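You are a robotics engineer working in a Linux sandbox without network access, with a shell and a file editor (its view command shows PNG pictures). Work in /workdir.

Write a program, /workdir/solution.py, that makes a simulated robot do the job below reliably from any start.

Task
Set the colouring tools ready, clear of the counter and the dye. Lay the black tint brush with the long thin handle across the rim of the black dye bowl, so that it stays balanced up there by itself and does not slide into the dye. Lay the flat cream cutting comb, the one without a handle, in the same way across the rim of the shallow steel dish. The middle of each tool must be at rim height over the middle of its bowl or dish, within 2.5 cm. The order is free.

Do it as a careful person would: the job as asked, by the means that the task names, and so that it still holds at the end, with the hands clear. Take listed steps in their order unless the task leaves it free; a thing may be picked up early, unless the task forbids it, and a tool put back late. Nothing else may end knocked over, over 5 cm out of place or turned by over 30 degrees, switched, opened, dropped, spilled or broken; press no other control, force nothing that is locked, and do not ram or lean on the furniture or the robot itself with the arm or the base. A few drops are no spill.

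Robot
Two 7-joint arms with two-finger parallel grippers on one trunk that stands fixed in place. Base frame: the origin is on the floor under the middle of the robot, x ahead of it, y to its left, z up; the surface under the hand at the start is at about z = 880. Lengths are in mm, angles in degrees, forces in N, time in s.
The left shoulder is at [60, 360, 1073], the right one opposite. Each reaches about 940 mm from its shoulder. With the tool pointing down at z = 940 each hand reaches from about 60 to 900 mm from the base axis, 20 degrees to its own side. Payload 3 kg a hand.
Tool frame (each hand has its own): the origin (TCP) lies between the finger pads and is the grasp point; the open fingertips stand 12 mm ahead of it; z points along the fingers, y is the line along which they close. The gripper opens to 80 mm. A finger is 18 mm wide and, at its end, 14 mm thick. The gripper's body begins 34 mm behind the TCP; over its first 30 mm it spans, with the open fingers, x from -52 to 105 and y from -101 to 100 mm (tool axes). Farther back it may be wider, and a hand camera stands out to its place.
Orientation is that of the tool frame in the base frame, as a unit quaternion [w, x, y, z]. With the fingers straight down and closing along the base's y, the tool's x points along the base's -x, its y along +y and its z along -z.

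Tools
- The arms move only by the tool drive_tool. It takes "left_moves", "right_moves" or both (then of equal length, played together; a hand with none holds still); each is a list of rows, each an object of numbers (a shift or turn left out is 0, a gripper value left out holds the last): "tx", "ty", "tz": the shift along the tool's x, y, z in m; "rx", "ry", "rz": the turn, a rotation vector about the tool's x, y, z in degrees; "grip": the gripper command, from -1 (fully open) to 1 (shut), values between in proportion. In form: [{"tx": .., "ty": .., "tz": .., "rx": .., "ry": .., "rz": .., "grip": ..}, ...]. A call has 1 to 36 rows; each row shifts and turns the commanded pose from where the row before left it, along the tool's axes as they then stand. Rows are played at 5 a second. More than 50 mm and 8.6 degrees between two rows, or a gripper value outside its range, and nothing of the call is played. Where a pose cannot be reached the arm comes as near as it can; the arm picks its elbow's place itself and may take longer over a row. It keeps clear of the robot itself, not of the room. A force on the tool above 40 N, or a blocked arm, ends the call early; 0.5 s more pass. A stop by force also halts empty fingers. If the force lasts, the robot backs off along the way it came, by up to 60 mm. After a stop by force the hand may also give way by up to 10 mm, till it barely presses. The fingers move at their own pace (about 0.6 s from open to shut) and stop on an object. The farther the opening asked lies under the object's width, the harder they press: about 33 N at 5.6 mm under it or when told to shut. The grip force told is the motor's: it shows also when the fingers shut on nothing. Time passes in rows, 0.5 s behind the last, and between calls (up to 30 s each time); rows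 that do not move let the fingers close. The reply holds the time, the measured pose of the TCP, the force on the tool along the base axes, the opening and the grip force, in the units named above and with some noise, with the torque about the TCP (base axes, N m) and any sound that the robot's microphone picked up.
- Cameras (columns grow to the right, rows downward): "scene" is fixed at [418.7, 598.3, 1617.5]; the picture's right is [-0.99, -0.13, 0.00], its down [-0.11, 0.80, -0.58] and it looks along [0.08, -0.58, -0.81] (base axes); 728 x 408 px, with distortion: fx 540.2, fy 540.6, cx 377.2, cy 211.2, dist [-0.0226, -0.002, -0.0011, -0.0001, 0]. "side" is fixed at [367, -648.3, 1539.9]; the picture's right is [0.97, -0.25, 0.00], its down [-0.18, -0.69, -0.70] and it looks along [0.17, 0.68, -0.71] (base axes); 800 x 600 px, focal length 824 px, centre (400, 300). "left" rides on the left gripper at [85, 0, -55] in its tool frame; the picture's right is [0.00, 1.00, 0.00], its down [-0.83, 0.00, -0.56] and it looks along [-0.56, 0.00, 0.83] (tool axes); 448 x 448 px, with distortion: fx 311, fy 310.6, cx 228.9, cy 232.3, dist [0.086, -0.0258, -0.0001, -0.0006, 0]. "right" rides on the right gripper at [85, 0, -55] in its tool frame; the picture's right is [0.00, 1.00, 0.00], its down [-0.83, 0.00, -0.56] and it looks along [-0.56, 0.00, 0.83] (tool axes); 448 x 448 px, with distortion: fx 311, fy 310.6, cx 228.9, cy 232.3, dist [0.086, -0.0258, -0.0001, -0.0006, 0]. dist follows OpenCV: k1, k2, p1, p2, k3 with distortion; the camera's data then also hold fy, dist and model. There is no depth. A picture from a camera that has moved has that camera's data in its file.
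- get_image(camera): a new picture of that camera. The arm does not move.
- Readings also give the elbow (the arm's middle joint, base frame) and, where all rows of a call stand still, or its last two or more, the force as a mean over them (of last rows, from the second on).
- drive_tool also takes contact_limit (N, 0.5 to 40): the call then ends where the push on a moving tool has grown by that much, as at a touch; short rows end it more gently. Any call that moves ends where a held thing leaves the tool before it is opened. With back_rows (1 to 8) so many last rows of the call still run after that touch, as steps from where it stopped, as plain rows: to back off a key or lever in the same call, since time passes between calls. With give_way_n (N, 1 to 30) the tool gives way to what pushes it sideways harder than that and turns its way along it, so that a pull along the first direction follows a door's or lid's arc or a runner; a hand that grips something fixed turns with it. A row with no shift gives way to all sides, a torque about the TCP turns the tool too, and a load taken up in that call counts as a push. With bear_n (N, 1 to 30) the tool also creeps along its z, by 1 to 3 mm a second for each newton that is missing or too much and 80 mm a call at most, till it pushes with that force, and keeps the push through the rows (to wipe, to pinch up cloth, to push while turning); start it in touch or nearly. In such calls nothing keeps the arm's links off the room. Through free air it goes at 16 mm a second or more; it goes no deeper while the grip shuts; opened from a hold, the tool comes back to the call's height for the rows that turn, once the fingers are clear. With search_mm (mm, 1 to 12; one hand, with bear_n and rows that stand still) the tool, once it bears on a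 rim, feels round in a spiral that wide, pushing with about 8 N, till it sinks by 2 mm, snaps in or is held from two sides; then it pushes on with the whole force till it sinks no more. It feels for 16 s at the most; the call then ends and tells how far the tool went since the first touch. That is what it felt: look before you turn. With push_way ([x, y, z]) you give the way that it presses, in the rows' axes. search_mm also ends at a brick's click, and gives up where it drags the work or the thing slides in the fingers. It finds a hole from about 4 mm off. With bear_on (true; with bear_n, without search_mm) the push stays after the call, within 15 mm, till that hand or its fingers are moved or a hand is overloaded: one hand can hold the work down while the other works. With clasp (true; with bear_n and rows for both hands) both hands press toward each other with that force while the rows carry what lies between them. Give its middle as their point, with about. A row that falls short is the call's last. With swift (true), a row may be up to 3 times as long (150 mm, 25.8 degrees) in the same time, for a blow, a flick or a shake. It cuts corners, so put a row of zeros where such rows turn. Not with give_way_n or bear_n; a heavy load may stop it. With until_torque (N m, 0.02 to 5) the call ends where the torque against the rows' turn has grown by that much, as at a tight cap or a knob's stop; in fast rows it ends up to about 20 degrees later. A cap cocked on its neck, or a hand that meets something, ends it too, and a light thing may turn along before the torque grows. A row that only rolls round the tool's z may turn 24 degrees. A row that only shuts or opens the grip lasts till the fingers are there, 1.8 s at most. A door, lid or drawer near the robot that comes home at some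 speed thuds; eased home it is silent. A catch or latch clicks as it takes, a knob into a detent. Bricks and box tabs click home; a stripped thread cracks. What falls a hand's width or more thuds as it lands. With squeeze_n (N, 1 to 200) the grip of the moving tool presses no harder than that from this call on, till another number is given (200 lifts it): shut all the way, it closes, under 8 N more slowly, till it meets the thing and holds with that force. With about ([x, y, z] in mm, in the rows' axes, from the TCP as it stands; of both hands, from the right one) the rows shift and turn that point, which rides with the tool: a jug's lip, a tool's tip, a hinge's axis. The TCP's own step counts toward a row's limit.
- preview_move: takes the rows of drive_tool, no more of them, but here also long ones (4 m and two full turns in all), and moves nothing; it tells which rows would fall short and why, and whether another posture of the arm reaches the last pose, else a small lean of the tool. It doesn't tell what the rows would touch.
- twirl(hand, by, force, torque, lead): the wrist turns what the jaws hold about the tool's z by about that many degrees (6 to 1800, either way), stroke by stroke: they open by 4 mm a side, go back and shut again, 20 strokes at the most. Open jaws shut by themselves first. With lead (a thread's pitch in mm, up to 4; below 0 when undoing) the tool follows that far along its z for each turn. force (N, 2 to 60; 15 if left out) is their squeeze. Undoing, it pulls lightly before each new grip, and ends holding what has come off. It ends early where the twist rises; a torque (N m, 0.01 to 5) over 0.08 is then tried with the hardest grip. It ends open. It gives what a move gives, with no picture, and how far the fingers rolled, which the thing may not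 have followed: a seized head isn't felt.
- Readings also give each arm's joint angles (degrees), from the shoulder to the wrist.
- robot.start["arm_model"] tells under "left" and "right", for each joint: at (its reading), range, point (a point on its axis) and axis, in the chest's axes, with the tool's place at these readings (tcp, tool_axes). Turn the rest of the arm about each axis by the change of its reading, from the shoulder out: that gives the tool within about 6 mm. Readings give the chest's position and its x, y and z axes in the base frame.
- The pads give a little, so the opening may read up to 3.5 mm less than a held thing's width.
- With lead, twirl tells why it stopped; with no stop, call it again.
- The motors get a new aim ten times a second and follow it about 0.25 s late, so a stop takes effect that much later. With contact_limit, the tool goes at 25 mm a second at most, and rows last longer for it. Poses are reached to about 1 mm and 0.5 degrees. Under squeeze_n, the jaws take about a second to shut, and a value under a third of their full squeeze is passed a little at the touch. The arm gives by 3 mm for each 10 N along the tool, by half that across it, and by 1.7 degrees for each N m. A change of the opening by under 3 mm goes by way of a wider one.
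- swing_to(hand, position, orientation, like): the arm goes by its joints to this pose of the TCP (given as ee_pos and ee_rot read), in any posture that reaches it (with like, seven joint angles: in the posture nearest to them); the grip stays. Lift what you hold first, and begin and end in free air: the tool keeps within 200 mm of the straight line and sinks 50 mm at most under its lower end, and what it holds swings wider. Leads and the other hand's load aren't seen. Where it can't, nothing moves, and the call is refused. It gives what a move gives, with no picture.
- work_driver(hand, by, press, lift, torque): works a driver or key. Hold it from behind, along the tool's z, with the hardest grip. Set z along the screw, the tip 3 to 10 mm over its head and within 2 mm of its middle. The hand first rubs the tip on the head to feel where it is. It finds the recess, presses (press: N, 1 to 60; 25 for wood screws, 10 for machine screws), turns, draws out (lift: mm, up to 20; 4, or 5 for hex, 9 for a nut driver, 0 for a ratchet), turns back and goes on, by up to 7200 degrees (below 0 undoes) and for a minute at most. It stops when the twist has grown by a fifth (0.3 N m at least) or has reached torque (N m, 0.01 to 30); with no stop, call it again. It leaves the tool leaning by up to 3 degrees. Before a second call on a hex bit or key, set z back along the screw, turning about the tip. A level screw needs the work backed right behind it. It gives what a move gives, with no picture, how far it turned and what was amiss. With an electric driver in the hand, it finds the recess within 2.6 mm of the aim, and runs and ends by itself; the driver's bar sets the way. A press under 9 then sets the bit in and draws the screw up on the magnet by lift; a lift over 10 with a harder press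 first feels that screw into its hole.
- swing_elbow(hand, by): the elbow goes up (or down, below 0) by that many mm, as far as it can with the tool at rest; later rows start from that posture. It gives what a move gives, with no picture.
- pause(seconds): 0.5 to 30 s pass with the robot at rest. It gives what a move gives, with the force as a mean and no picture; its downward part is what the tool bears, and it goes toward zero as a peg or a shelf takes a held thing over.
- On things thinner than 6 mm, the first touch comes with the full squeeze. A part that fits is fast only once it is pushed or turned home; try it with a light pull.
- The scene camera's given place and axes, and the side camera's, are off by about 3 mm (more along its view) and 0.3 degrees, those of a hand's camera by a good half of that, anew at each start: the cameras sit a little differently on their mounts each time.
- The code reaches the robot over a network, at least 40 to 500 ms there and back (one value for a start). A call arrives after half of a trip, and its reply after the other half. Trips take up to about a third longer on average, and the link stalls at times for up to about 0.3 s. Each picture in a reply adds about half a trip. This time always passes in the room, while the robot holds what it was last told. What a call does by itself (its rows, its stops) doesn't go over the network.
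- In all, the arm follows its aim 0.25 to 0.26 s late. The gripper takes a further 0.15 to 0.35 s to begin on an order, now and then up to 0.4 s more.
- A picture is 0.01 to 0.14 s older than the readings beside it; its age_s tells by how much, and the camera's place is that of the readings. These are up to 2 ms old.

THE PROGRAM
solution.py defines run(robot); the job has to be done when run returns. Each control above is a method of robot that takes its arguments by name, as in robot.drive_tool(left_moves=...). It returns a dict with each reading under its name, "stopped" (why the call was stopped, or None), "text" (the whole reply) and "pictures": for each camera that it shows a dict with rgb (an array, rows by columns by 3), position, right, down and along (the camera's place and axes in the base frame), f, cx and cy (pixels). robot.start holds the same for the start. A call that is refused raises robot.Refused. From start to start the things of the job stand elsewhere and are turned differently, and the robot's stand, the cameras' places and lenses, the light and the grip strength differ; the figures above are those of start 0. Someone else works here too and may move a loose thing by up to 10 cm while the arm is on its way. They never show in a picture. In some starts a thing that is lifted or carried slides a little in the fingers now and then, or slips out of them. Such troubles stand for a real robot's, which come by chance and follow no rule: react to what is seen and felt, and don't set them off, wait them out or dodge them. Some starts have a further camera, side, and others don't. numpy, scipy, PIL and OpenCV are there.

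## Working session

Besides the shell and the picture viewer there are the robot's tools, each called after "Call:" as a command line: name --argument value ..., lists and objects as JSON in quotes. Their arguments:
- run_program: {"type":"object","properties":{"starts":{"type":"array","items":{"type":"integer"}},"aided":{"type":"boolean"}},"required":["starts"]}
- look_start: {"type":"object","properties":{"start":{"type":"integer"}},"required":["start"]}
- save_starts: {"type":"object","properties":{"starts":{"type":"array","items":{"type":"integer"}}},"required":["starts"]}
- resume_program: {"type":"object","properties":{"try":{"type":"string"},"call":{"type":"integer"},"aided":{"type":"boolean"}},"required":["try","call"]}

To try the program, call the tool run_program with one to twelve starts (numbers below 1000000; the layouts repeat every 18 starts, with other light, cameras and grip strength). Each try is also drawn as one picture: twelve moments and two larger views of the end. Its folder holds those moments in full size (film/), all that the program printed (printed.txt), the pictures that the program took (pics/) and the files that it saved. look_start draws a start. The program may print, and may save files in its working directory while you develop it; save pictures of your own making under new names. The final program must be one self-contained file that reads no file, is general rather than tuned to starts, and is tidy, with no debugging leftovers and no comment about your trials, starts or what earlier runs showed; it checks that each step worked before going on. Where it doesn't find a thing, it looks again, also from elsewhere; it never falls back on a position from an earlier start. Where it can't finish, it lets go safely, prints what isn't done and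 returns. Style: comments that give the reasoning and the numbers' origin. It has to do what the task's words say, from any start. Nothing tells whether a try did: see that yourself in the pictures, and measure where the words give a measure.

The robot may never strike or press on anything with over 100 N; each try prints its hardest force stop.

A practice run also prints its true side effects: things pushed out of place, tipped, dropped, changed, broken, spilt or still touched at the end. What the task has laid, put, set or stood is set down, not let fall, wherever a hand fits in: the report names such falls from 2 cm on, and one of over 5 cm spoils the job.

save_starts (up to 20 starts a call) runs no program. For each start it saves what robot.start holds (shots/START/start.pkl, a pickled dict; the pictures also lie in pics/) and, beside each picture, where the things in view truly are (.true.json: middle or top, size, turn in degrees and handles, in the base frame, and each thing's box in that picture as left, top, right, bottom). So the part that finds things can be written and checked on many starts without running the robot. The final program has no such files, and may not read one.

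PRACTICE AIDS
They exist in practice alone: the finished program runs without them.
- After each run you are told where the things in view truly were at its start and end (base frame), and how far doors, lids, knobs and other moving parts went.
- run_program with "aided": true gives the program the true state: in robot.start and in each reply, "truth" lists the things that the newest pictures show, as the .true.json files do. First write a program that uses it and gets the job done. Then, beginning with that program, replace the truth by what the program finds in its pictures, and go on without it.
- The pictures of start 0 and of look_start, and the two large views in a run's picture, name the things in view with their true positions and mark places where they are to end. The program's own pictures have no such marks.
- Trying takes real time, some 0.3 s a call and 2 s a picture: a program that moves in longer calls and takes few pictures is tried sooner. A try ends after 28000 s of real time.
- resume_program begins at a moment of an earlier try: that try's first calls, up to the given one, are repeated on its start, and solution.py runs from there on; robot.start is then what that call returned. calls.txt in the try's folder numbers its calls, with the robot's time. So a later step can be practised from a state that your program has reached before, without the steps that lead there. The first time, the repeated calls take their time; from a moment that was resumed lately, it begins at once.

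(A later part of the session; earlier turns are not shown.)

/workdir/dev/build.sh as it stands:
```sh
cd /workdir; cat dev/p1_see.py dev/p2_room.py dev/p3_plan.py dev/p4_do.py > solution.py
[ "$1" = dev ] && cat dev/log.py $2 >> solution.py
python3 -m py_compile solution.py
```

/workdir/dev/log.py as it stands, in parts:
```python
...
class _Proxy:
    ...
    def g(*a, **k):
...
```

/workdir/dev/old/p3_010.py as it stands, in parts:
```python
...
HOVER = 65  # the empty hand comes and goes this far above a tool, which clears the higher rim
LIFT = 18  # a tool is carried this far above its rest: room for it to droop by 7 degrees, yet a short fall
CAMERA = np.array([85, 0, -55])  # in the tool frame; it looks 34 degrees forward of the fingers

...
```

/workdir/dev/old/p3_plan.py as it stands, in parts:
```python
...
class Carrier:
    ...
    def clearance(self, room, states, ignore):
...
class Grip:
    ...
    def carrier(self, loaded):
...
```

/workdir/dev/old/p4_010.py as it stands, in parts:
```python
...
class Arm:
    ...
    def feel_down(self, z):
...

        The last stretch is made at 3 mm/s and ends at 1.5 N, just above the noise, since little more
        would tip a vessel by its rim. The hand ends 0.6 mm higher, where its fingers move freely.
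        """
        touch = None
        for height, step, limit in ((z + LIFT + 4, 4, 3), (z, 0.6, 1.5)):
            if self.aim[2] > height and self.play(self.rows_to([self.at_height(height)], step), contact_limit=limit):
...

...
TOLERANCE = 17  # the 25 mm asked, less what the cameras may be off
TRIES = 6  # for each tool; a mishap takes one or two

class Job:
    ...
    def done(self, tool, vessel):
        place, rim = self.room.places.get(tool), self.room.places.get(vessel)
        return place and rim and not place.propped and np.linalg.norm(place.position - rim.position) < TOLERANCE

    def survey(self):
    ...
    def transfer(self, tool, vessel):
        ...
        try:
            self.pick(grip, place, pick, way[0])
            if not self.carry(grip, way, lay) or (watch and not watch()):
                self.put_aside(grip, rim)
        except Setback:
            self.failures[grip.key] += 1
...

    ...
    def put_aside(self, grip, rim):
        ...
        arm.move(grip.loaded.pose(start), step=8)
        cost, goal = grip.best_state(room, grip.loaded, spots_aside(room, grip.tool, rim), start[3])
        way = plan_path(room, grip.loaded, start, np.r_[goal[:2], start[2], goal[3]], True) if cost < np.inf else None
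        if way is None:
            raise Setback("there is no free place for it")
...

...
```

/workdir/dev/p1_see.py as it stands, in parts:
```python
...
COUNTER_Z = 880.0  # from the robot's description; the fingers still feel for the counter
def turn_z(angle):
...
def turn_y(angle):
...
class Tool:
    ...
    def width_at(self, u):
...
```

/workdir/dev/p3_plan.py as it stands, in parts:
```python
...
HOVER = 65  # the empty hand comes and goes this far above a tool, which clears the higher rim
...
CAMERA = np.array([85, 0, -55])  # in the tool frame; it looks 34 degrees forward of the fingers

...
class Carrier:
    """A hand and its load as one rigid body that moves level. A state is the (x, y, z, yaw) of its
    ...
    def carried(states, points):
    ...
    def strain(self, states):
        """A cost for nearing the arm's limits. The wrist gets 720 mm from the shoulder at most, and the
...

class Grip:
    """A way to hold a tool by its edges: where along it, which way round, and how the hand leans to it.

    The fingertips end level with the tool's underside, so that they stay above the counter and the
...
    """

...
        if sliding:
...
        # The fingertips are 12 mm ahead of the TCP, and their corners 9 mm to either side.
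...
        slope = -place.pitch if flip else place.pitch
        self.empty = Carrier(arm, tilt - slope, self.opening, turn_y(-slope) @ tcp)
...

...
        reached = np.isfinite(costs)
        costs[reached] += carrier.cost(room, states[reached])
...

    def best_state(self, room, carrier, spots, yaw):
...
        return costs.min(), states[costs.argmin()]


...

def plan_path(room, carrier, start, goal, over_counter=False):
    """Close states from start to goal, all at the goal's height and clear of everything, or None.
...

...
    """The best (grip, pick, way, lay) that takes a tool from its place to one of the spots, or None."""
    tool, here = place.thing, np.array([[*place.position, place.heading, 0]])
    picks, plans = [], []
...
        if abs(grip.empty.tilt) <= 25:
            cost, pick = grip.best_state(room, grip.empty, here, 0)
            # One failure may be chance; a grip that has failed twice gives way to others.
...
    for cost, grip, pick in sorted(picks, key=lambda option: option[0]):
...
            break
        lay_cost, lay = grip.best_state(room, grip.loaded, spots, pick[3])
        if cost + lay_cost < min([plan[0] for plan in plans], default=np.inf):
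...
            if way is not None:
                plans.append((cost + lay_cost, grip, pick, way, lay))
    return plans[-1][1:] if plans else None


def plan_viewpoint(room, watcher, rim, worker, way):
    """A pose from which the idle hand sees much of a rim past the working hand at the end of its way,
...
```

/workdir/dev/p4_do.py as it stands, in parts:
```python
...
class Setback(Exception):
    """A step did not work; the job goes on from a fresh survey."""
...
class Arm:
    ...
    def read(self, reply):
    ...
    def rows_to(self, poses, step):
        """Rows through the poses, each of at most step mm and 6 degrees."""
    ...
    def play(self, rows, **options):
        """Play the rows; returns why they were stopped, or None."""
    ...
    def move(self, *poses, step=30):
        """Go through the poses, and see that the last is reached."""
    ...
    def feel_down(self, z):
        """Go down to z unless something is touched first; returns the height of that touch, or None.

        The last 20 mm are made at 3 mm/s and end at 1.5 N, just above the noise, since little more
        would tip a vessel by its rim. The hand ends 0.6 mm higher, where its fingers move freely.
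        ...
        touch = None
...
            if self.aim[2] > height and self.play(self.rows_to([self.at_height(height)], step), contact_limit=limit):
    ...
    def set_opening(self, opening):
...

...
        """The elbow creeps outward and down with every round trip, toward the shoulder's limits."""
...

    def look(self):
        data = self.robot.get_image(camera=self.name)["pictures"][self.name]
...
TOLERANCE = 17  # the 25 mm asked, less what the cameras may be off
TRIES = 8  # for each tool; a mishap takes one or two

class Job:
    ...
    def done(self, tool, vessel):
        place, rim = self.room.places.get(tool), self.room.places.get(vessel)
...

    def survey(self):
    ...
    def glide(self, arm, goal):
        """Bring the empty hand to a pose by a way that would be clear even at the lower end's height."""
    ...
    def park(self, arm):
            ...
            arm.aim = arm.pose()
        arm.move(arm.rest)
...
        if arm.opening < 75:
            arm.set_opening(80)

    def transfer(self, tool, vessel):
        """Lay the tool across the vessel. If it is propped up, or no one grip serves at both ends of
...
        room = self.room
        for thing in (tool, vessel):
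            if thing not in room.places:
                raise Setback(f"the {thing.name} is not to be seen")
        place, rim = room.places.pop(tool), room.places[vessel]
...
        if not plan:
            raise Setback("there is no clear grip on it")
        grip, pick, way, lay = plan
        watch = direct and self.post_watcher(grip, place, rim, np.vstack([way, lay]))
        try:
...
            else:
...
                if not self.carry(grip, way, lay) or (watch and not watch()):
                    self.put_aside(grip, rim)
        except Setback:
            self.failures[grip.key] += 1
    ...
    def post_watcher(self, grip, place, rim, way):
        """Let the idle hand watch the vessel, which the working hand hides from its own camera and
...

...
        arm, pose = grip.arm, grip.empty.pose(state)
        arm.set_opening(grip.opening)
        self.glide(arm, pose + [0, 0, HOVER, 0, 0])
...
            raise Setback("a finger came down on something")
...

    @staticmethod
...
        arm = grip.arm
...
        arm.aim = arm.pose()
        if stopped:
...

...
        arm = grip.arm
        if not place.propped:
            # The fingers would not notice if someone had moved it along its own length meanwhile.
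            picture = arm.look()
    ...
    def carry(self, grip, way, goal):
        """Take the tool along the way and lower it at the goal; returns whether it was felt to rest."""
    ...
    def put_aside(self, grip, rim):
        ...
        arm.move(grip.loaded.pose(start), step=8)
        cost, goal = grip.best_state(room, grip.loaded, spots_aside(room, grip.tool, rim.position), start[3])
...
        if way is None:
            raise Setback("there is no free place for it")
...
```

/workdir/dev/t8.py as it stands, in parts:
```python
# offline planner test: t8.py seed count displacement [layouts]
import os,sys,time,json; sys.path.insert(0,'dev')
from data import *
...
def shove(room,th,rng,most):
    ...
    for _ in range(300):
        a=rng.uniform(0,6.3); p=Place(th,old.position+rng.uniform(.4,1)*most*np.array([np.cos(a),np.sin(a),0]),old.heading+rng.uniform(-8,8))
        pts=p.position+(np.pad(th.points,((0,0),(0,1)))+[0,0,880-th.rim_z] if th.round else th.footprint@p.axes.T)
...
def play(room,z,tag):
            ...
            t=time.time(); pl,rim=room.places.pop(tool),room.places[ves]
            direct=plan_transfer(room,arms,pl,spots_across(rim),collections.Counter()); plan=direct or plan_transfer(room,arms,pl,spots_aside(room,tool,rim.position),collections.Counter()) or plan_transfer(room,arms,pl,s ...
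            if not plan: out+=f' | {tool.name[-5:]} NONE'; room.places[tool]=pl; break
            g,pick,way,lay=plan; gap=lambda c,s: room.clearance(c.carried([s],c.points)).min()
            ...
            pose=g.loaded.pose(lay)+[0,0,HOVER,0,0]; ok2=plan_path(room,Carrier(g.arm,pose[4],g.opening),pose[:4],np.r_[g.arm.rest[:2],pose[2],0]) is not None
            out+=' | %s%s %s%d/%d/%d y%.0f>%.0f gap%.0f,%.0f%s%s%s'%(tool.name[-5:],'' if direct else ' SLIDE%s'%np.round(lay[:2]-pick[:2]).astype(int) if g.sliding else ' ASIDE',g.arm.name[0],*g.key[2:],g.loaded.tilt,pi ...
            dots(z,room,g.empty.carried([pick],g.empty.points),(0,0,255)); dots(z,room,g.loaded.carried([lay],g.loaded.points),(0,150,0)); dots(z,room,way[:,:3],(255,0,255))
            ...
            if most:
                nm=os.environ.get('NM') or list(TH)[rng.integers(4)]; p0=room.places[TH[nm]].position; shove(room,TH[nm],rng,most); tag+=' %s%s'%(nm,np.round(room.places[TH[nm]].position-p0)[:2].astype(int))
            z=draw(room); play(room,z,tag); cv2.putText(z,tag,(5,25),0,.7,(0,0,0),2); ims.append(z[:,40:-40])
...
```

Call:
run_program --starts '[49]' --aided true

```text
start 49: the program ran to its end; ended at 187 s after 95 calls; force stops 0; side effects: tint brush lies in tint bowl, not on its rim; picture: runs/012_start49/film.png
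truly, at the start (base frame, mm): tint brush middle [550.0, -280.0, 884.0], turned -90.0 degrees; tint bowl middle [680.0, -230.0, 908.0], turned -90.0 degrees; cutting comb middle [593.0, 195.0, 882.0], turned -78.0 degrees; coin dish middle [644.0, -19.0, 895.0], turned 87.0 degrees; pomade lid middle [729.0, 185.0, 1071.0], turned -90.0 degrees; lid middle [715.0, 104.0, 1004.0], turned -124.0 degrees; pomade tin middle [729.0, 185.0, 1057.0], turned -90.0 degrees; tin lid middle [735.0, 194.0, 1037.0], turned -122.0 degrees; lotion bottle middle [715.0, 104.0, 944.0], turned -124.0 degrees; alum stick middle [758.0, 238.0, 1056.0], turned -90.0 degrees; milk powder tin middle [735.0, 194.0, 959.0], turned -122.0 degrees; hair spray can button middle [832.0, 68.0, 1149.0], slid to -0.0 (shut 0.0, open 3.0); hair spray can middle [832.0, 68.0, 1010.0], turned -123.0 degrees; orange hair clip jaw middle [539.0, 2.0, 892.0], turned to -0.0 degrees (shut 0.0, open 30.0); hair clip middle [540.0, 0.0, 881.0], turned -65.0 degrees; lid middle [728.0, 336.0, 1010.0], turned -119.0 degrees
truly, at the end (base frame, mm): tint brush middle [550.0, -280.0, 884.0], turned -90.0 degrees; tint bowl middle [680.0, -230.0, 908.0], turned -90.0 degrees; cutting comb middle [535.0, 311.0, 882.0], turned -83.0 degrees; coin dish middle [644.0, -19.0, 895.0], turned 87.0 degrees; black hair clipper taper lever middle [581.0, 423.0, 907.0], turned to -0.0 degrees (shut 0.0, open 50.0); black hair clipper middle [550.0, 443.0, 900.0], turned -172.0 degrees; lid middle [728.0, 336.0, 1010.0], turned -119.0 degrees; pomade lid middle [729.0, 185.0, 1071.0], turned -90.0 degrees; alum stick middle [758.0, 238.0, 1056.0], turned -90.0 degrees; power strip switch middle [429.0, -367.0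, 849.0], turned to 14.0 degrees (shut -14.0, open 14.0); pomade tin middle [729.0, 185.0, 1057.0], turned -90.0 degrees; tin lid middle [735.0, 194.0, 1037.0], turned -122.0 degrees; power adapter middle [409.0, -464.0, 848.0], turned -90.0 degrees; clipper oil bottle middle [728.0, 336.0, 949.0], turned -119.0 degrees; phone charger middle [406.0, -407.0, 838.0], turned -90.0 degrees; lamp plug middle [413.0, -518.0, 850.0], turned -90.0 degrees
truly, parts that move: hair spray can button slides from 0 (shut) to 3 (open) mm: -0 at the start, -0 to -0 on the way, -0 at the end; orange hair clip jaw turns from 0 (shut) to 30 (open) degrees: -0 at the start, -0 to -0 on the way, -0 at the end; power strip switch turns from -14 (shut) to 14 (open) degrees: 14 at the start, 14 to 14 on the way, 14 at the end; black hair clipper taper lever turns from 0 (shut) to 50 (open) degrees: -0 at the start, -0 to -0 on the way, -0 at the end; shallow plywood drawer slides from 0 (shut) to 260 (open) mm: 0 at the start, 0 to 0 on the way, 0 at the end; black hair clipper switch slides from 0 (shut) to 9 (open) mm: -0 at the start, -0 to -0 on the way, -0 at the end
```

```bash
cd /workdir && cut -c1-200 runs/012_start49/log.txt | grep -v ' n1 ' | tail -n +5
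```

```text
   #5 t11.8 left n6 [520.3, 250.1, 1211.3] F [-0.1, 0.3, -0.8] w 79.7 0.0  
   #7 t15.1 left n2 [520.4, 250.0, 1211.1] F [-0.7, 0.5, -0.2] w 0.0 22.5  
   #10 t19.4 left n9 [593.0, 194.3, 958.3] F [-0.9, -1.5, 1.0] w 0.0 21.9  
   #11 t22.9 left n12 [593.8, 194.1, 912.6] F [0.0, -0.6, 0.3] w 0.0 22.3  
   TRUTH #11 cutting comb [521. 259. 882. -82.   0.]
   #12 t30.9 left n36 [593.4, 194.5, 892.3] F [0.1, 0.7, 0.6] w 0.0 21.6 stopped in row 36 (left hand): TOUCH 
SITE 0 0 4 (-40, 0, 0) touch -3.7000000000000455 from [593. 195. 880.] -78.0
   #17 t39.7 left n15 [553.4, 194.4, 892.5] F [1.8, 0.3, 3.4] w 0.0 22.6  
   #18 t41.5 left n4 [552.2, 193.2, 992.4] F [0.3, 0.1, -0.8] w 0.0 22.4  
MOVED [-72.  64.   0.] -4.0
   #23 t46.2 left n4 [524.8, 198.1, 957.9] F [0.4, 0.3, 0.0] w 0.0 21.8  
   #24 t49.5 left n11 [524.4, 198.9, 913.4] F [-0.1, 0.7, -0.2] w 0.0 22.1  
   #25 t55.4 left n36 [525.0, 198.8, 898.7] F [0.1, -0.5, 0.5] w 0.0 21.6 stopped in row 25 (left hand): TOUCH 
SITE 60 -20 4 (30, 0, 0) touch 0.3455072606381009 from [521. 259. 880.] -82.0
   #30 t63.8 left n13 [555.2, 198.9, 898.4] F [0.0, 0.9, 0.8] w 0.0 21.9  
   TRUTH #30 cutting comb [541. 259. 882. -83.   0.]
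   #31 t65.6 left n4 [554.6, 198.5, 997.5] F [-0.3, 0.2, -0.2] w 0.0 21.8  
MOVED [18.96177455 -0.13668497  0.        ] -1.0
   #36 t70.3 left n5 [532.3, 318.8, 957.8] F [-0.8, 0.5, 0.2] w 0.0 21.6  
   #37 t73.5 left n11 [532.2, 318.3, 913.3] F [-0.4, 0.1, 0.6] w 0.0 22.5  
   #38 t80.3 left n36 [532.6, 318.5, 897.5] F [0.2, 0.6, 0.6] w 0.0 21.8 stopped in row 29 (left hand): TOUCH 
SITE -60 -10 2 (-40, 0, 0) touch 0.11947336485116011 from [541. 259. 880.] -83.0
   #40 t85.5 left n15 [493.9, 318.4, 897.7] F [1.6, 1.0, 6.0] w 0.0 21.7  
   TRUTH #40 cutting comb [505. 259. 882. -84.   0.]
   #41 t87.2 left n4 [492.8, 318.7, 995.7] F [-0.3, 0.6, -0.8] w 0.0 22.0  
MOVED [-34.95954719   0.11854462   0.        ] -1.0
   #46 t91.6 left n3 [500.0, 257.1, 956.2] F [-0.1, 0.2, 0.4] w 0.0 21.9  
   #47 t94.9 left n11 [500.2, 258.4, 912.1] F [-0.1, 0.0, -0.2] w 0.0 22.0  
   #48 t100.6 left n36 [500.6, 258.9, 898.6] F [1.1, 0.8, 0.8] w 0.0 21.9 stopped in row 24 (left hand): TOUCH 
SITE 0 -20 8 (30, 20, 15) touch 0.24550726063807815 from [505. 259. 880.] -84.0
   #53 t109.1 left n14 [531.1, 278.6, 898.2] F [-1.2, -0.9, 5.1] w 0.0 21.8  
   TRUTH #53 cutting comb [533. 277. 882. -75.   0.]
   #54 t110.9 left n4 [530.8, 278.1, 996.3] F [0.9, -0.5, -0.4] w 0.0 22.0  
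MOVED [28. 18.  0.] 9.0
   #59 t115.5 left n4 [513.5, 349.4, 955.4] F [-1.0, -0.2, 0.6] w 0.0 21.8  
   #60 t118.9 left n12 [514.0, 350.0, 910.4] F [-0.8, 0.2, 0.9] w 0.0 21.8  
   #61 t125.0 left n36 [514.2, 350.0, 896.5] F [0.6, -0.7, -0.1] w 0.0 22.0 stopped in row 25 (left hand): TOUCH 
SITE -75 0 0 (-30, 0, 0) touch 0.5 from [533. 277. 880.] -75.0
   #65 t130.9 left n7 [483.3, 349.7, 896.5] F [0.7, 0.4, 0.5] w 0.0 21.7  
   TRUTH #65 cutting comb [506. 277. 882. -75.   0.]
   #66 t132.7 left n4 [484.7, 350.4, 994.8] F [-0.1, 0.5, -0.2] w 0.0 21.6  
MOVED [-27.   0.   0.] 0.0
   #71 t137.3 left n4 [502.9, 276.3, 956.9] F [0.2, 0.0, 0.1] w 0.0 22.1  
   #72 t140.5 left n11 [503.4, 275.6, 912.7] F [-0.1, 0.1, -0.7] w 0.0 21.7  
   #73 t146.4 left n36 [503.0, 275.9, 898.6] F [-0.1, 0.2, 1.4] w 0.0 22.1 stopped in row 25 (left hand): TOUCH 
SITE 0 -20 0 (30, 0, -15) touch 0.24550726063807815 from [506. 277. 880.] -75.0
   #76 t151.3 left n7 [533.2, 275.3, 898.5] F [-1.5, 0.5, 4.6] w 0.0 21.7  
   TRUTH #76 cutting comb [534. 277. 882. -83.   0.]
   #77 t153.1 left n4 [533.3, 276.1, 997.7] F [-0.7, 0.7, 0.0] w 0.0 22.7  
MOVED [28.  0.  0.] -8.0
   #82 t157.8 left n4 [533.7, 277.7, 955.3] F [-0.8, -1.0, 0.3] w 0.0 22.0  
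   #83 t161.3 left n12 [534.0, 277.4, 910.6] F [-0.1, 0.1, -0.6] w 0.0 21.6  
   #84 t167.6 left n36 [534.0, 277.3, 896.2] F [-1.5, -0.3, 0.4] w 0.0 21.7 stopped in row 27 (left hand): TOUCH 
SITE 0 0 3 (0, 40, 0) touch 0.20000000000004547 from [534. 277. 880.] -83.0
   #89 t176.3 left n15 [533.8, 317.6, 896.4] F [0.1, -0.9, 3.6] w 0.0 22.0  
   TRUTH #89 cutting comb [535. 311. 882. -83.   0.]
   TRUTH #89 black hair clipper [ 550.  443.  900. -172.   90.]
   #90 t178.2 left n4 [534.5, 318.2, 996.2] F [1.0, -1.0, 1.1] w 0.0 22.1  
MOVED [ 1. 34.  0.] 0.0
   #93 t183.5 left n15 [535.3, 318.3, 1207.8] F [-0.9, 0.8, 0.8] w 0.0 21.9  
   #94 t185.2 left n4 [479.0, 398.8, 1210.5] F [-0.2, -0.8, 0.0] w 0.0 21.8  
   #95 t187.2 left n2 [479.1, 399.2, 1210.6] F [0.0, -0.3, 0.1] w 80.1 0.0  
real time 137.37825322151184
```

```bash
cd /workdir; cp dev/p3_plan.py dev/old/p3_010.py; cp dev/p4_do.py dev/old/p4_010.py; python3 - <<'E'
def sub(s,a,b):
    assert s.count(a)==1,(s.count(a),a); return s.replace(a,b)
p='dev/p3_plan.py'; s=open(p).read()
s=sub(s,"""LIFT = 18  # a tool is carried this far above its rest: room for it to droop by 7 degrees, yet a short fall
""","""LIFT = 42  # a tool is carried this far above its rest: room for it to droop by 14 degrees, yet a fall of under 50
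""")
a=s.index('class Grip:'); b=s.index('def plan_path(')
s=s[:a]+'''class Grip:
    """A way to hold a tool by its edges: where along it, which way round, and how the hand leans to it.

    The fingertips end level with the tool's underside, so that they stay above the counter and the
    rim. A propped tool's height is less sure, so there they reach 6 mm deeper. A sliding grip has the
    shut fingertips on the tool's back instead; it fits in where the 200 mm wide hand cannot straddle it.
    """

    def __init__(self, arm, place, site, flip, tilt, sliding=False):
        tool, lean, turn = place.thing, np.radians(tilt), turn_z(-flip)
        self.arm, self.tool, self.flip, self.sliding = arm, tool, flip, sliding
        self.key, self.width = (arm, tool, site, flip), tool.width_at(site)
        if sliding:
            self.opening, self.depth, self.lift = 0, -tool.thickness, 0
        else:  # 12 mm a side is over twice the error of a tool's place
            self.opening, self.depth, self.lift = self.width + 24, 6 * place.propped, LIFT
        # The fingertips are 12 mm ahead of the TCP, and their corners 9 mm to either side.
        tcp = turn @ [site, 0, -self.depth] + [12 * np.sin(lean), 0, 12 * np.cos(lean) + 9 * abs(np.sin(lean))]
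        slope = -place.pitch if flip else place.pitch
        self.empty = Carrier(arm, tilt - slope, self.opening, turn_y(-slope) @ tcp)
        self.loaded = Carrier(arm, tilt, self.opening, tcp, [tool.footprint @ turn.T])
        # On the way it may swing down in the fingers, and must not sweep things along then.
        sag = np.outer(np.abs(tool.footprint[:, 0] - site) / tool.length, [0, 0, self.lift])
        self.drooping = Carrier(arm, tilt, self.opening, tcp, [(tool.footprint - sag) @ turn.T])

    def rate(self, room, carrier, spots, yaw):
        """The cost and the state at each spot (x, y, z, heading, cost) of the tool, with the wrist
        wound either way round from the yaw at which it comes."""
        states = np.array([np.c_[spots[:, :3], (spots[:, 3] + self.flip) % 360 - turn] for turn in (0, 360)])
        costs = spots[:, 4] + np.abs(states[..., 3] - yaw) / 200
        costs += [carrier.strain(wound + [0, 0, HOVER, 0]) for wound in states]
        reached = np.isfinite(costs)
        costs[reached] += carrier.cost(room, states[reached])
        return costs.min(0), states[costs.argmin(0), np.arange(len(spots))]

    def best_state(self, room, carrier, spots, yaw):
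        costs, states = self.rate(room, carrier, spots, yaw)
        return costs.min(), states[costs.argmin()]


def spots_across(rim):
    """A tool may lie across a rim at any heading. 10 mm off the middle is a last resort."""
    shifts = [(0, 0, 0)] + [(*(10 * normal), 8) for normal in rim.thing.normals[::15]]
    x, y, z = rim.position
    return np.array([(x + dx, y + dy, z, heading, cost) for dx, dy, cost in shifts for heading in range(0, 360, 5)])


def spots_aside(room, tool, near, headings=range(0, 360, 30)):
    """Spots well inside the counter, the better the more room they leave and the nearer they are."""
    cells = np.argwhere(room.inland[::4, ::4] > 30) * 4
    states = np.array([(*(room.CORNER[:2] + room.CELL * cell), COUNTER_Z, heading)
                       for cell in cells for heading in headings])
    points = Carrier.carried(states, tool.footprint)
    gap, inland = room.clearance(points).min(1), room.inland[room.cells(points[..., :2])].min(1)
    cost = (np.maximum(80 - gap, 0) / 30) ** 2 + (np.maximum(60 - inland, 0) / 20) ** 2
    cost += np.linalg.norm(states[:, :3] - near, axis=1) / 200
    spots = np.c_[states, np.where((gap > 10) & (inland > 20), cost, np.inf)]
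    return spots[np.argsort(spots[:, 4])[:1000]]


def spots_free(room, arms, place):
    """Spots within a short slide of a hemmed-in tool, rated also by how well it can be gripped there."""
    tool = place.thing
    spots = spots_aside(room, tool, place.position, [place.heading])
    distance = np.linalg.norm(spots[:, :3] - place.position, axis=1)
    spots[:, 4] += np.where((distance > 20) & (distance < 150), distance / 50, np.inf)
    grips = [Grip(arm, place, site, flip, 0) for arm, site, flip in itertools.product(arms, tool.sites, (0, 180))]
    spots[:, 4] = np.min([grip.rate(room, grip.empty, spots, 0)[0] + grip.cost for grip in grips], axis=0)
    return spots


'''+s[b:]
s=sub(s,"""        self.key, self.width = (arm, tool, site, flip), tool.width_at(site)
""","""        self.key, self.width = (arm, tool, site, flip), tool.width_at(site)
        self.cost = tool.sites[site] + (tilt / 14) ** 2  # a leaning pad holds by its corner only
""")
a=s.index('def plan_transfer('); b=s.index('def plan_viewpoint(')
s=s[:a]+'''def plan_transfer(room, arms, place, spots, failures, sliding=False):
    """The best (grip, pick, way, lay) that takes a tool from its place to one of the spots, or None."""
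    tool, here = place.thing, np.array([[*place.position, place.heading, 0]])
    picks, plans = [], []
    flips = range(0, 360, 90 if sliding else 180)
    for arm, site, flip, tilt in itertools.product(arms, tool.sites, flips, range(-20, 21, 10)):
        grip = Grip(arm, place, site, flip, tilt, sliding)
        if abs(grip.empty.tilt) <= 25:
            cost, pick = grip.best_state(room, grip.empty, here, 0)
            # One failure may be chance; a grip that has failed twice gives way to others.
            picks.append((cost + grip.cost + 0.8 * failures[grip.key] ** 2, grip, pick))
    for cost, grip, pick in sorted(picks, key=lambda option: option[0]):
        if cost + spots[:, 4].min() >= min([plan[0] for plan in plans], default=np.inf):
            break
        lay_cost, lay = grip.best_state(room, grip.loaded, spots, pick[3])
        if cost + lay_cost < min([plan[0] for plan in plans], default=np.inf):
            height = max(pick[2] + tool.length / 2 * abs(place.axes[2, 0]), lay[2]) + grip.lift
            way = plan_path(room, grip.drooping, pick, np.r_[lay[:2], height, lay[3]], True)
            if way is not None:
                plans.append((cost + lay_cost, grip, pick, way, lay))
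    return plans[-1][1:] if plans else None


'''+s[b:]
open(p,'w').write(s)

p='dev/p4_do.py'; s=open(p).read()
s=sub(s,"""        for height, step, limit in ((z + LIFT + 4, 4, 3), (z, 0.6, 1.5)):""","""        for height, step, limit in ((z + 20, 2, 2), (z, 0.6, 1.5)):""")
s=sub(s,"""        The last stretch is made at 3 mm/s""","""        The last 20 mm are made at 3 mm/s""")
s=sub(s,"and ends at 1.5 N, just above","and end at 1.5 N, just above")
s=sub(s,"""    def look(self):""","""    def raise_elbow(self):
        \"\"\"The elbow creeps outward and down with every round trip, toward the shoulder's limits.\"\"\"
        with contextlib.suppress(self.robot.Refused):
            self.read(self.robot.swing_elbow(hand=self.name, by=200))

    def look(self):""")
s=sub(s,"""        arm.move(arm.rest)
        if arm.opening < 75:""","""        arm.move(arm.rest)
        arm.raise_elbow()
        if arm.opening < 75:""")
s=sub(s,"TRIES = 6 ","TRIES = 8 ")
s=sub(s,"""        return place and rim and not place.propped and np.linalg.norm(place.position - rim.position) < TOLERANCE
""","""        if not place or not rim:
            return False
        offset = place.position - rim.position
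        # Within what the fit is good to, it must lie level and on the rim: not in the vessel, nor on something else.
        return np.hypot(*offset[:2]) < TOLERANCE and abs(offset[2]) < 7 and abs(place.pitch) < 4
""")
a=s.index('    def transfer('); b=s.index('        try:\n            self.pick(')
s=s[:a]+'''    def transfer(self, tool, vessel):
        """Lay the tool across the vessel. If it is propped up, or no one grip serves at both ends of
        the way, lay it flat on a free part of the counter instead, for the next try. If there is no
        room to grip it at all, slide it out."""
        room = self.room
        for thing in (tool, vessel):
            if thing not in room.places:
                raise Setback(f"the {thing.name} is not to be seen")
        place, rim = room.places.pop(tool), room.places[vessel]
        plan_to = functools.partial(plan_transfer, room, self.arms, place, failures=self.failures)
        direct = not place.propped and plan_to(spots_across(rim))
        plan = direct or plan_to(spots_aside(room, tool, rim.position))
        if not plan and place.position[2] < COUNTER_Z + 1:
            plan = plan_to(spots_free(room, self.arms, place), sliding=True)
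        if not plan:
            raise Setback("there is no clear grip on it")
        grip, pick, way, lay = plan
        watch = direct and self.post_watcher(grip, place, rim, np.vstack([way, lay]))
'''+s[b:]
s=sub(s,"""            self.pick(grip, place, pick, way[0])
            if not self.carry(grip, way, lay) or (watch and not watch()):
                self.put_aside(grip, rim)
""","""            self.reach_for(grip, pick)
            if grip.sliding:
                self.slide(grip, way)
            else:
                self.pick(grip, place, way[0])
                if not self.carry(grip, way, lay) or (watch and not watch()):
                    self.put_aside(grip, rim)
""")
a=s.index('    def pick('); b=s.index('        if not place.propped:\n            # The fingers would')
s=s[:a]+'''    def reach_for(self, grip, state):
        """Bring the fingers down beside the tool, or onto its back for a sliding grip."""
        arm, pose = grip.arm, grip.empty.pose(state)
        arm.set_opening(grip.opening)
        self.glide(arm, pose + [0, 0, HOVER, 0, 0])
        # At a tool on the counter the fingers feel for their height; on a rim there may be nothing to feel.
        touch = arm.feel_down(pose[2] - 3 * (state[2] < COUNTER_Z + 1))
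        if touch and touch > pose[2] + abs(grip.depth) + 2.5:
            raise Setback("a finger came down on something")
        if grip.sliding and (not touch or touch < pose[2] - 2):
            raise Setback("the fingers did not come down on it")

    @staticmethod
    def slide(grip, way):
        """Draw the tool over the counter with 4 N on its back: the pads hold it better than the wood does."""
        arm = grip.arm
        rows = [{}] * 5 + arm.rows_to([grip.loaded.pose(state) for state in way[1:]], 5)  # a second to press
        stopped = arm.play([dict(step, tz=0.0) if arm.aim[4] == 0 else step for step in rows], bear_n=4)
        arm.aim = arm.pose()
        if stopped:
            raise Setback(f"the {arm.name} arm was stopped: {stopped}")

    def pick(self, grip, place, lifted):
        arm = grip.arm
'''+s[b:]
s=sub(s,"""        rows = [{}] * 5 + arm.rows_to([grip.loaded.pose(state) for state in way[1:]], 5)  # a second to press
        stopped = arm.play([dict(step, tz=0.0) if arm.aim[4] == 0 else step for step in rows], bear_n=4)
""","""        poses = np.array([grip.loaded.pose(state) for state in way[1:]])
        poses[:, 2] = arm.aim[2]
        stopped = arm.play([{}] * 5 + arm.rows_to(poses, 5), bear_n=4)  # a second at rest builds up the push
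""")
s=sub(s,"spots_aside(room, grip.tool, rim), start[3])","spots_aside(room, grip.tool, rim.position), start[3])")
s=sub(s,"""        way = plan_path(room, grip.loaded, start, np.r_[goal[:2], start[2], goal[3]], True) if cost < np.inf else None
""","""        way = plan_path(room, grip.drooping, start, np.r_[goal[:2], start[2], goal[3]], True) if cost < np.inf else None
""")
open(p,'w').write(s)

p='dev/t8.py'; s=open(p).read()
s=sub(s,"spots_aside(room,tool,rim),collections.Counter())\n","spots_aside(room,tool,rim.position),collections.Counter()) or plan_transfer(room,arms,pl,spots_free(room,arms,pl),collections.Counter(),True)\n")
s=sub(s,"'' if direct else ' ASIDE'","'' if direct else ' SLIDE%s'%np.round(lay[:2]-pick[:2]).astype(int) if g.sliding else ' ASIDE'")
s=sub(s,"nm=list(TH)[rng.integers(4)]","nm=os.environ.get('NM') or list(TH)[rng.integers(4)]")
s=sub(s,"import sys,time,json","import os,sys,time,json")
s=sub(s,"old.heading+rng.uniform(-20,20))","old.heading+rng.uniform(-8,8))")
open(p,'w').write(s)
E
sh dev/build.sh dev; awk 'length>120' dev/p*.py
export OMP_NUM_THREADS=1
(NM=comb timeout 560 python3 dev/t8.py 1 5 100 3 7 8 9 12 13 > v/t8a.txt 2>&1 &) ; NM=comb timeout 560 python3 dev/t8.py 2 5 100 15 16 17 0 1 2 > v/t8b.txt 2>&1; sleep 8; cat v/t8a.txt v/t8b.txt | sed 's/ v\[[^]]*\]//g; s/| brush r60.180.0.*//'
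```

```text
3 comb[-97  -8] |  comb l30/0/0 y-84>-155 gap61,24 5s 
3 comb[ 31 -57] |  comb SLIDE[  -1 -104] l15/90/-20 y13>13 gap23,33 3s |  comb l45/0/0 y-77>-150 gap28,24 2s 
3 comb[-46  13] |  comb l-45/0/0 y-80>25 gap31,24 2s 
3 comb[-47  -5] |  comb l-60/0/0 y-76>25 gap37,24 2s 
3 comb[ 14 -76] |  comb SLIDE[  0 -53] l-30/90/-10 y19>19 gap28,39 3s |  comb l75/0/0 y-71>-150 gap28,24 2s 
7 comb[-46 -31] |  comb l-45/0/-10 y-73>20 gap34,20 3s 
7 comb[ 13 -50] |  comb SLIDE[  21 -104] l-30/90/-10 y17>17 gap32,36 3s |  comb l30/0/10 y-73>-160 gap28,20 2s 
7 comb[16 42] |  comb l-75/180/10 y108>-160 gap28,20 2s 
7 comb[ 61 -70] |  comb l75/0/10 y-78>-160 gap6,20 2s 
7 comb[-6 40] |  comb l-60/180/10 y104>-160 gap27,20 2s 
8 comb[ 48 -10] |  comb l-75/180/10 y102>-130 gap16,34 1s 
8 comb[ 52 -39] |  comb SLIDE[-51  13] l-60/90/-10 y13>13 gap24,38 3s |  comb l-60/0/0 y-77>25 gap27,38 1s 
8 comb[ 44 -82] |  comb SLIDE[-43  56] l-30/90/-10 y15>15 gap28,40 3s |  comb l-60/0/0 y-75>25 gap28,38 1s 
8 comb[ 22 -38] |  comb l-75/0/-10 y-73>20 gap20,37 1s 
8 comb[-18 -48] |  comb l-30/0/0 y-80>-145 gap25,36 2s 
9 comb[56  2] |  comb SLIDE[-56 -49] l-30/90/0 y11>11 gap16,38 2s |  comb l-75/0/0 y-79>5 gap32,34 1s 
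9 comb[-11 -78] |  comb l45/0/0 y-79>-65 gap22,33 1s 
9 comb[ 53 -57] |  comb l-75/180/20 y107>-165 gap13,34 1s 
9 comb[55  0] |  comb SLIDE[-55 -47] l-30/90/0 y8>8 gap16,39 2s |  comb l-75/0/0 y-82>5 gap28,34 1s 
9 comb[-15 -45] |  comb l-60/0/0 y-80>15 gap34,28 1s 
12 comb[-45  50] |  comb r15/180/0 y100>115 gap43,34 2s 
12 comb[40 33] |  comb l-75/180/10 y99>-145 gap16,35 1s 
12 comb[-23  54] |  comb l-45/0/0 y-77>-5 gap36,37 2s 
12 comb[  5 -76] |  comb r-30/180/0 y109>110 gap18,30 1s 
12 comb[-53   3] |  comb r0/180/0 y96>115 gap52,34 1s 
13 comb[-87  -4] |  comb l0/0/0 y-81>-80 gap49,39 1s 
13 comb[ 28 -39] |  comb SLIDE[-67  26] l-60/90/-20 y16>16 gap24,40 2s |  comb r-60/180/0 y106>-50 gap32,34 1s 
13 comb[-98   3] |  comb l0/0/0 y-81>-80 gap58,39 1s 
13 comb[ 34 -23] |  comb SLIDE[-73  10] l-75/90/-10 y9>9 gap11,32 3s |  comb l-60/0/0 y-81>15 gap22,23 1s 
13 comb[-59  20] |  comb l-15/0/0 y-78>-80 gap27,36 1s 
15 comb[-73  32] |  comb l0/0/0 y-79>-80 gap56,34 2s 
15 comb[-16 -44] |  comb l60/0/0 y-84>-85 gap14,47 2s 
15 comb[-75  -9] |  comb l0/0/0 y-72>-75 gap60,34 2s 
15 comb[ 34 -61] |  comb SLIDE[-54  32] l-60/90/-10 y15>15 gap24,40 3s |  comb l-45/0/-10 y-75>20 gap26,20 2s 
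15 comb[-74  65] |  comb l15/0/0 y-77>-75 gap37,41 1s 
16 comb[  7 -64] |  comb l75/0/20 y-83>-190 gap10,27 2s 
16 comb[31 27] |  comb l-75/180/10 y107>-185 gap16,20 2s 
16 comb[-51 -49] |  comb l-75/0/-10 y-71>5 gap61,14 3s 
16 comb[  1 -74] |  comb l75/0/20 y-76>-190 gap8,27 2s 
16 comb[ 22 -41] |  comb SLIDE[-77  51] l0/90/-20 y5>5 gap32,29 3s |  comb l75/0/10 y-85>-185 gap38,20 5s 
17 comb[66 -6] |  comb SLIDE[-64 -33] l-30/90/-10 y9>9 gap11,40 3s |  comb l-60/180/20 y99>-170 gap26,23 2s 
17 comb[60 19] |  comb SLIDE[-58 -58] l-30/90/0 y10>10 gap13,38 2s |  comb l-60/180/20 y100>-170 gap26,23 2s 
17 comb[-40  -6] |  comb r75/180/-10 y96>15 gap38,28 2s 
17 comb[-43 -38] |  comb r60/180/-10 y109>20 gap34,31 2s 
17 comb[ 42 -10] |  comb l-75/180/10 y97>-190 gap16,16 2s 
0 comb[ 76 -51] |  comb SLIDE[-52  27] l-60/90/-10 y17>17 gap28,41 2s |  comb l-60/0/0 y-73>-5 gap28,34 1s 
0 comb[ 34 -65] |  comb l-75/0/-10 y-73>-10 gap20,43 1s 
0 comb[42 -8] |  comb l-45/0/-10 y-72>0 gap16,40 1s 
0 comb[ 20 -43] |  comb l-60/0/0 y-71>-5 gap32,34 1s 
0 comb[ 52 -18] |  comb l-75/180/10 y104>-150 gap29,35 1s 
1 comb[-53  63] |  comb r30/180/-10 y95>25 gap42,31 3s 
1 comb[36 52] |  comb l-75/180/10 y103>-160 gap28,23 2s 
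1 comb[ 80 -19] |  comb SLIDE[-75  58] l15/90/-20 y16>16 gap16,38 2s |  comb l-60/0/-10 y-74>20 gap25,27 2s 
1 comb[55 -9] |  comb SLIDE[  14 -128] l15/90/-20 y8>8 gap32,38 3s |  comb r30/180/-10 y98>25 gap23,31 1s 
1 comb[-51  27] |  comb r30/180/-10 y104>25 gap40,31 2s 
2 comb[ 47 -14] |  comb SLIDE[-59  11] l-45/90/-20 y12>12 gap24,40 2s |  comb l-75/0/0 y-78>30 gap32,24 2s 
2 comb[-30 -63] |  comb r-30/180/0 y109>210 gap30,24 2s 
2 comb[40 -9] |  comb l-75/180/20 y107>-155 gap16,20 2s 
2 comb[-11 -53] |  comb r30/180/0 y95>30 gap23,24 1s 
2 comb[ -1 -43] |  comb l-75/0/-10 y-75>30 gap17,24 1s 
```

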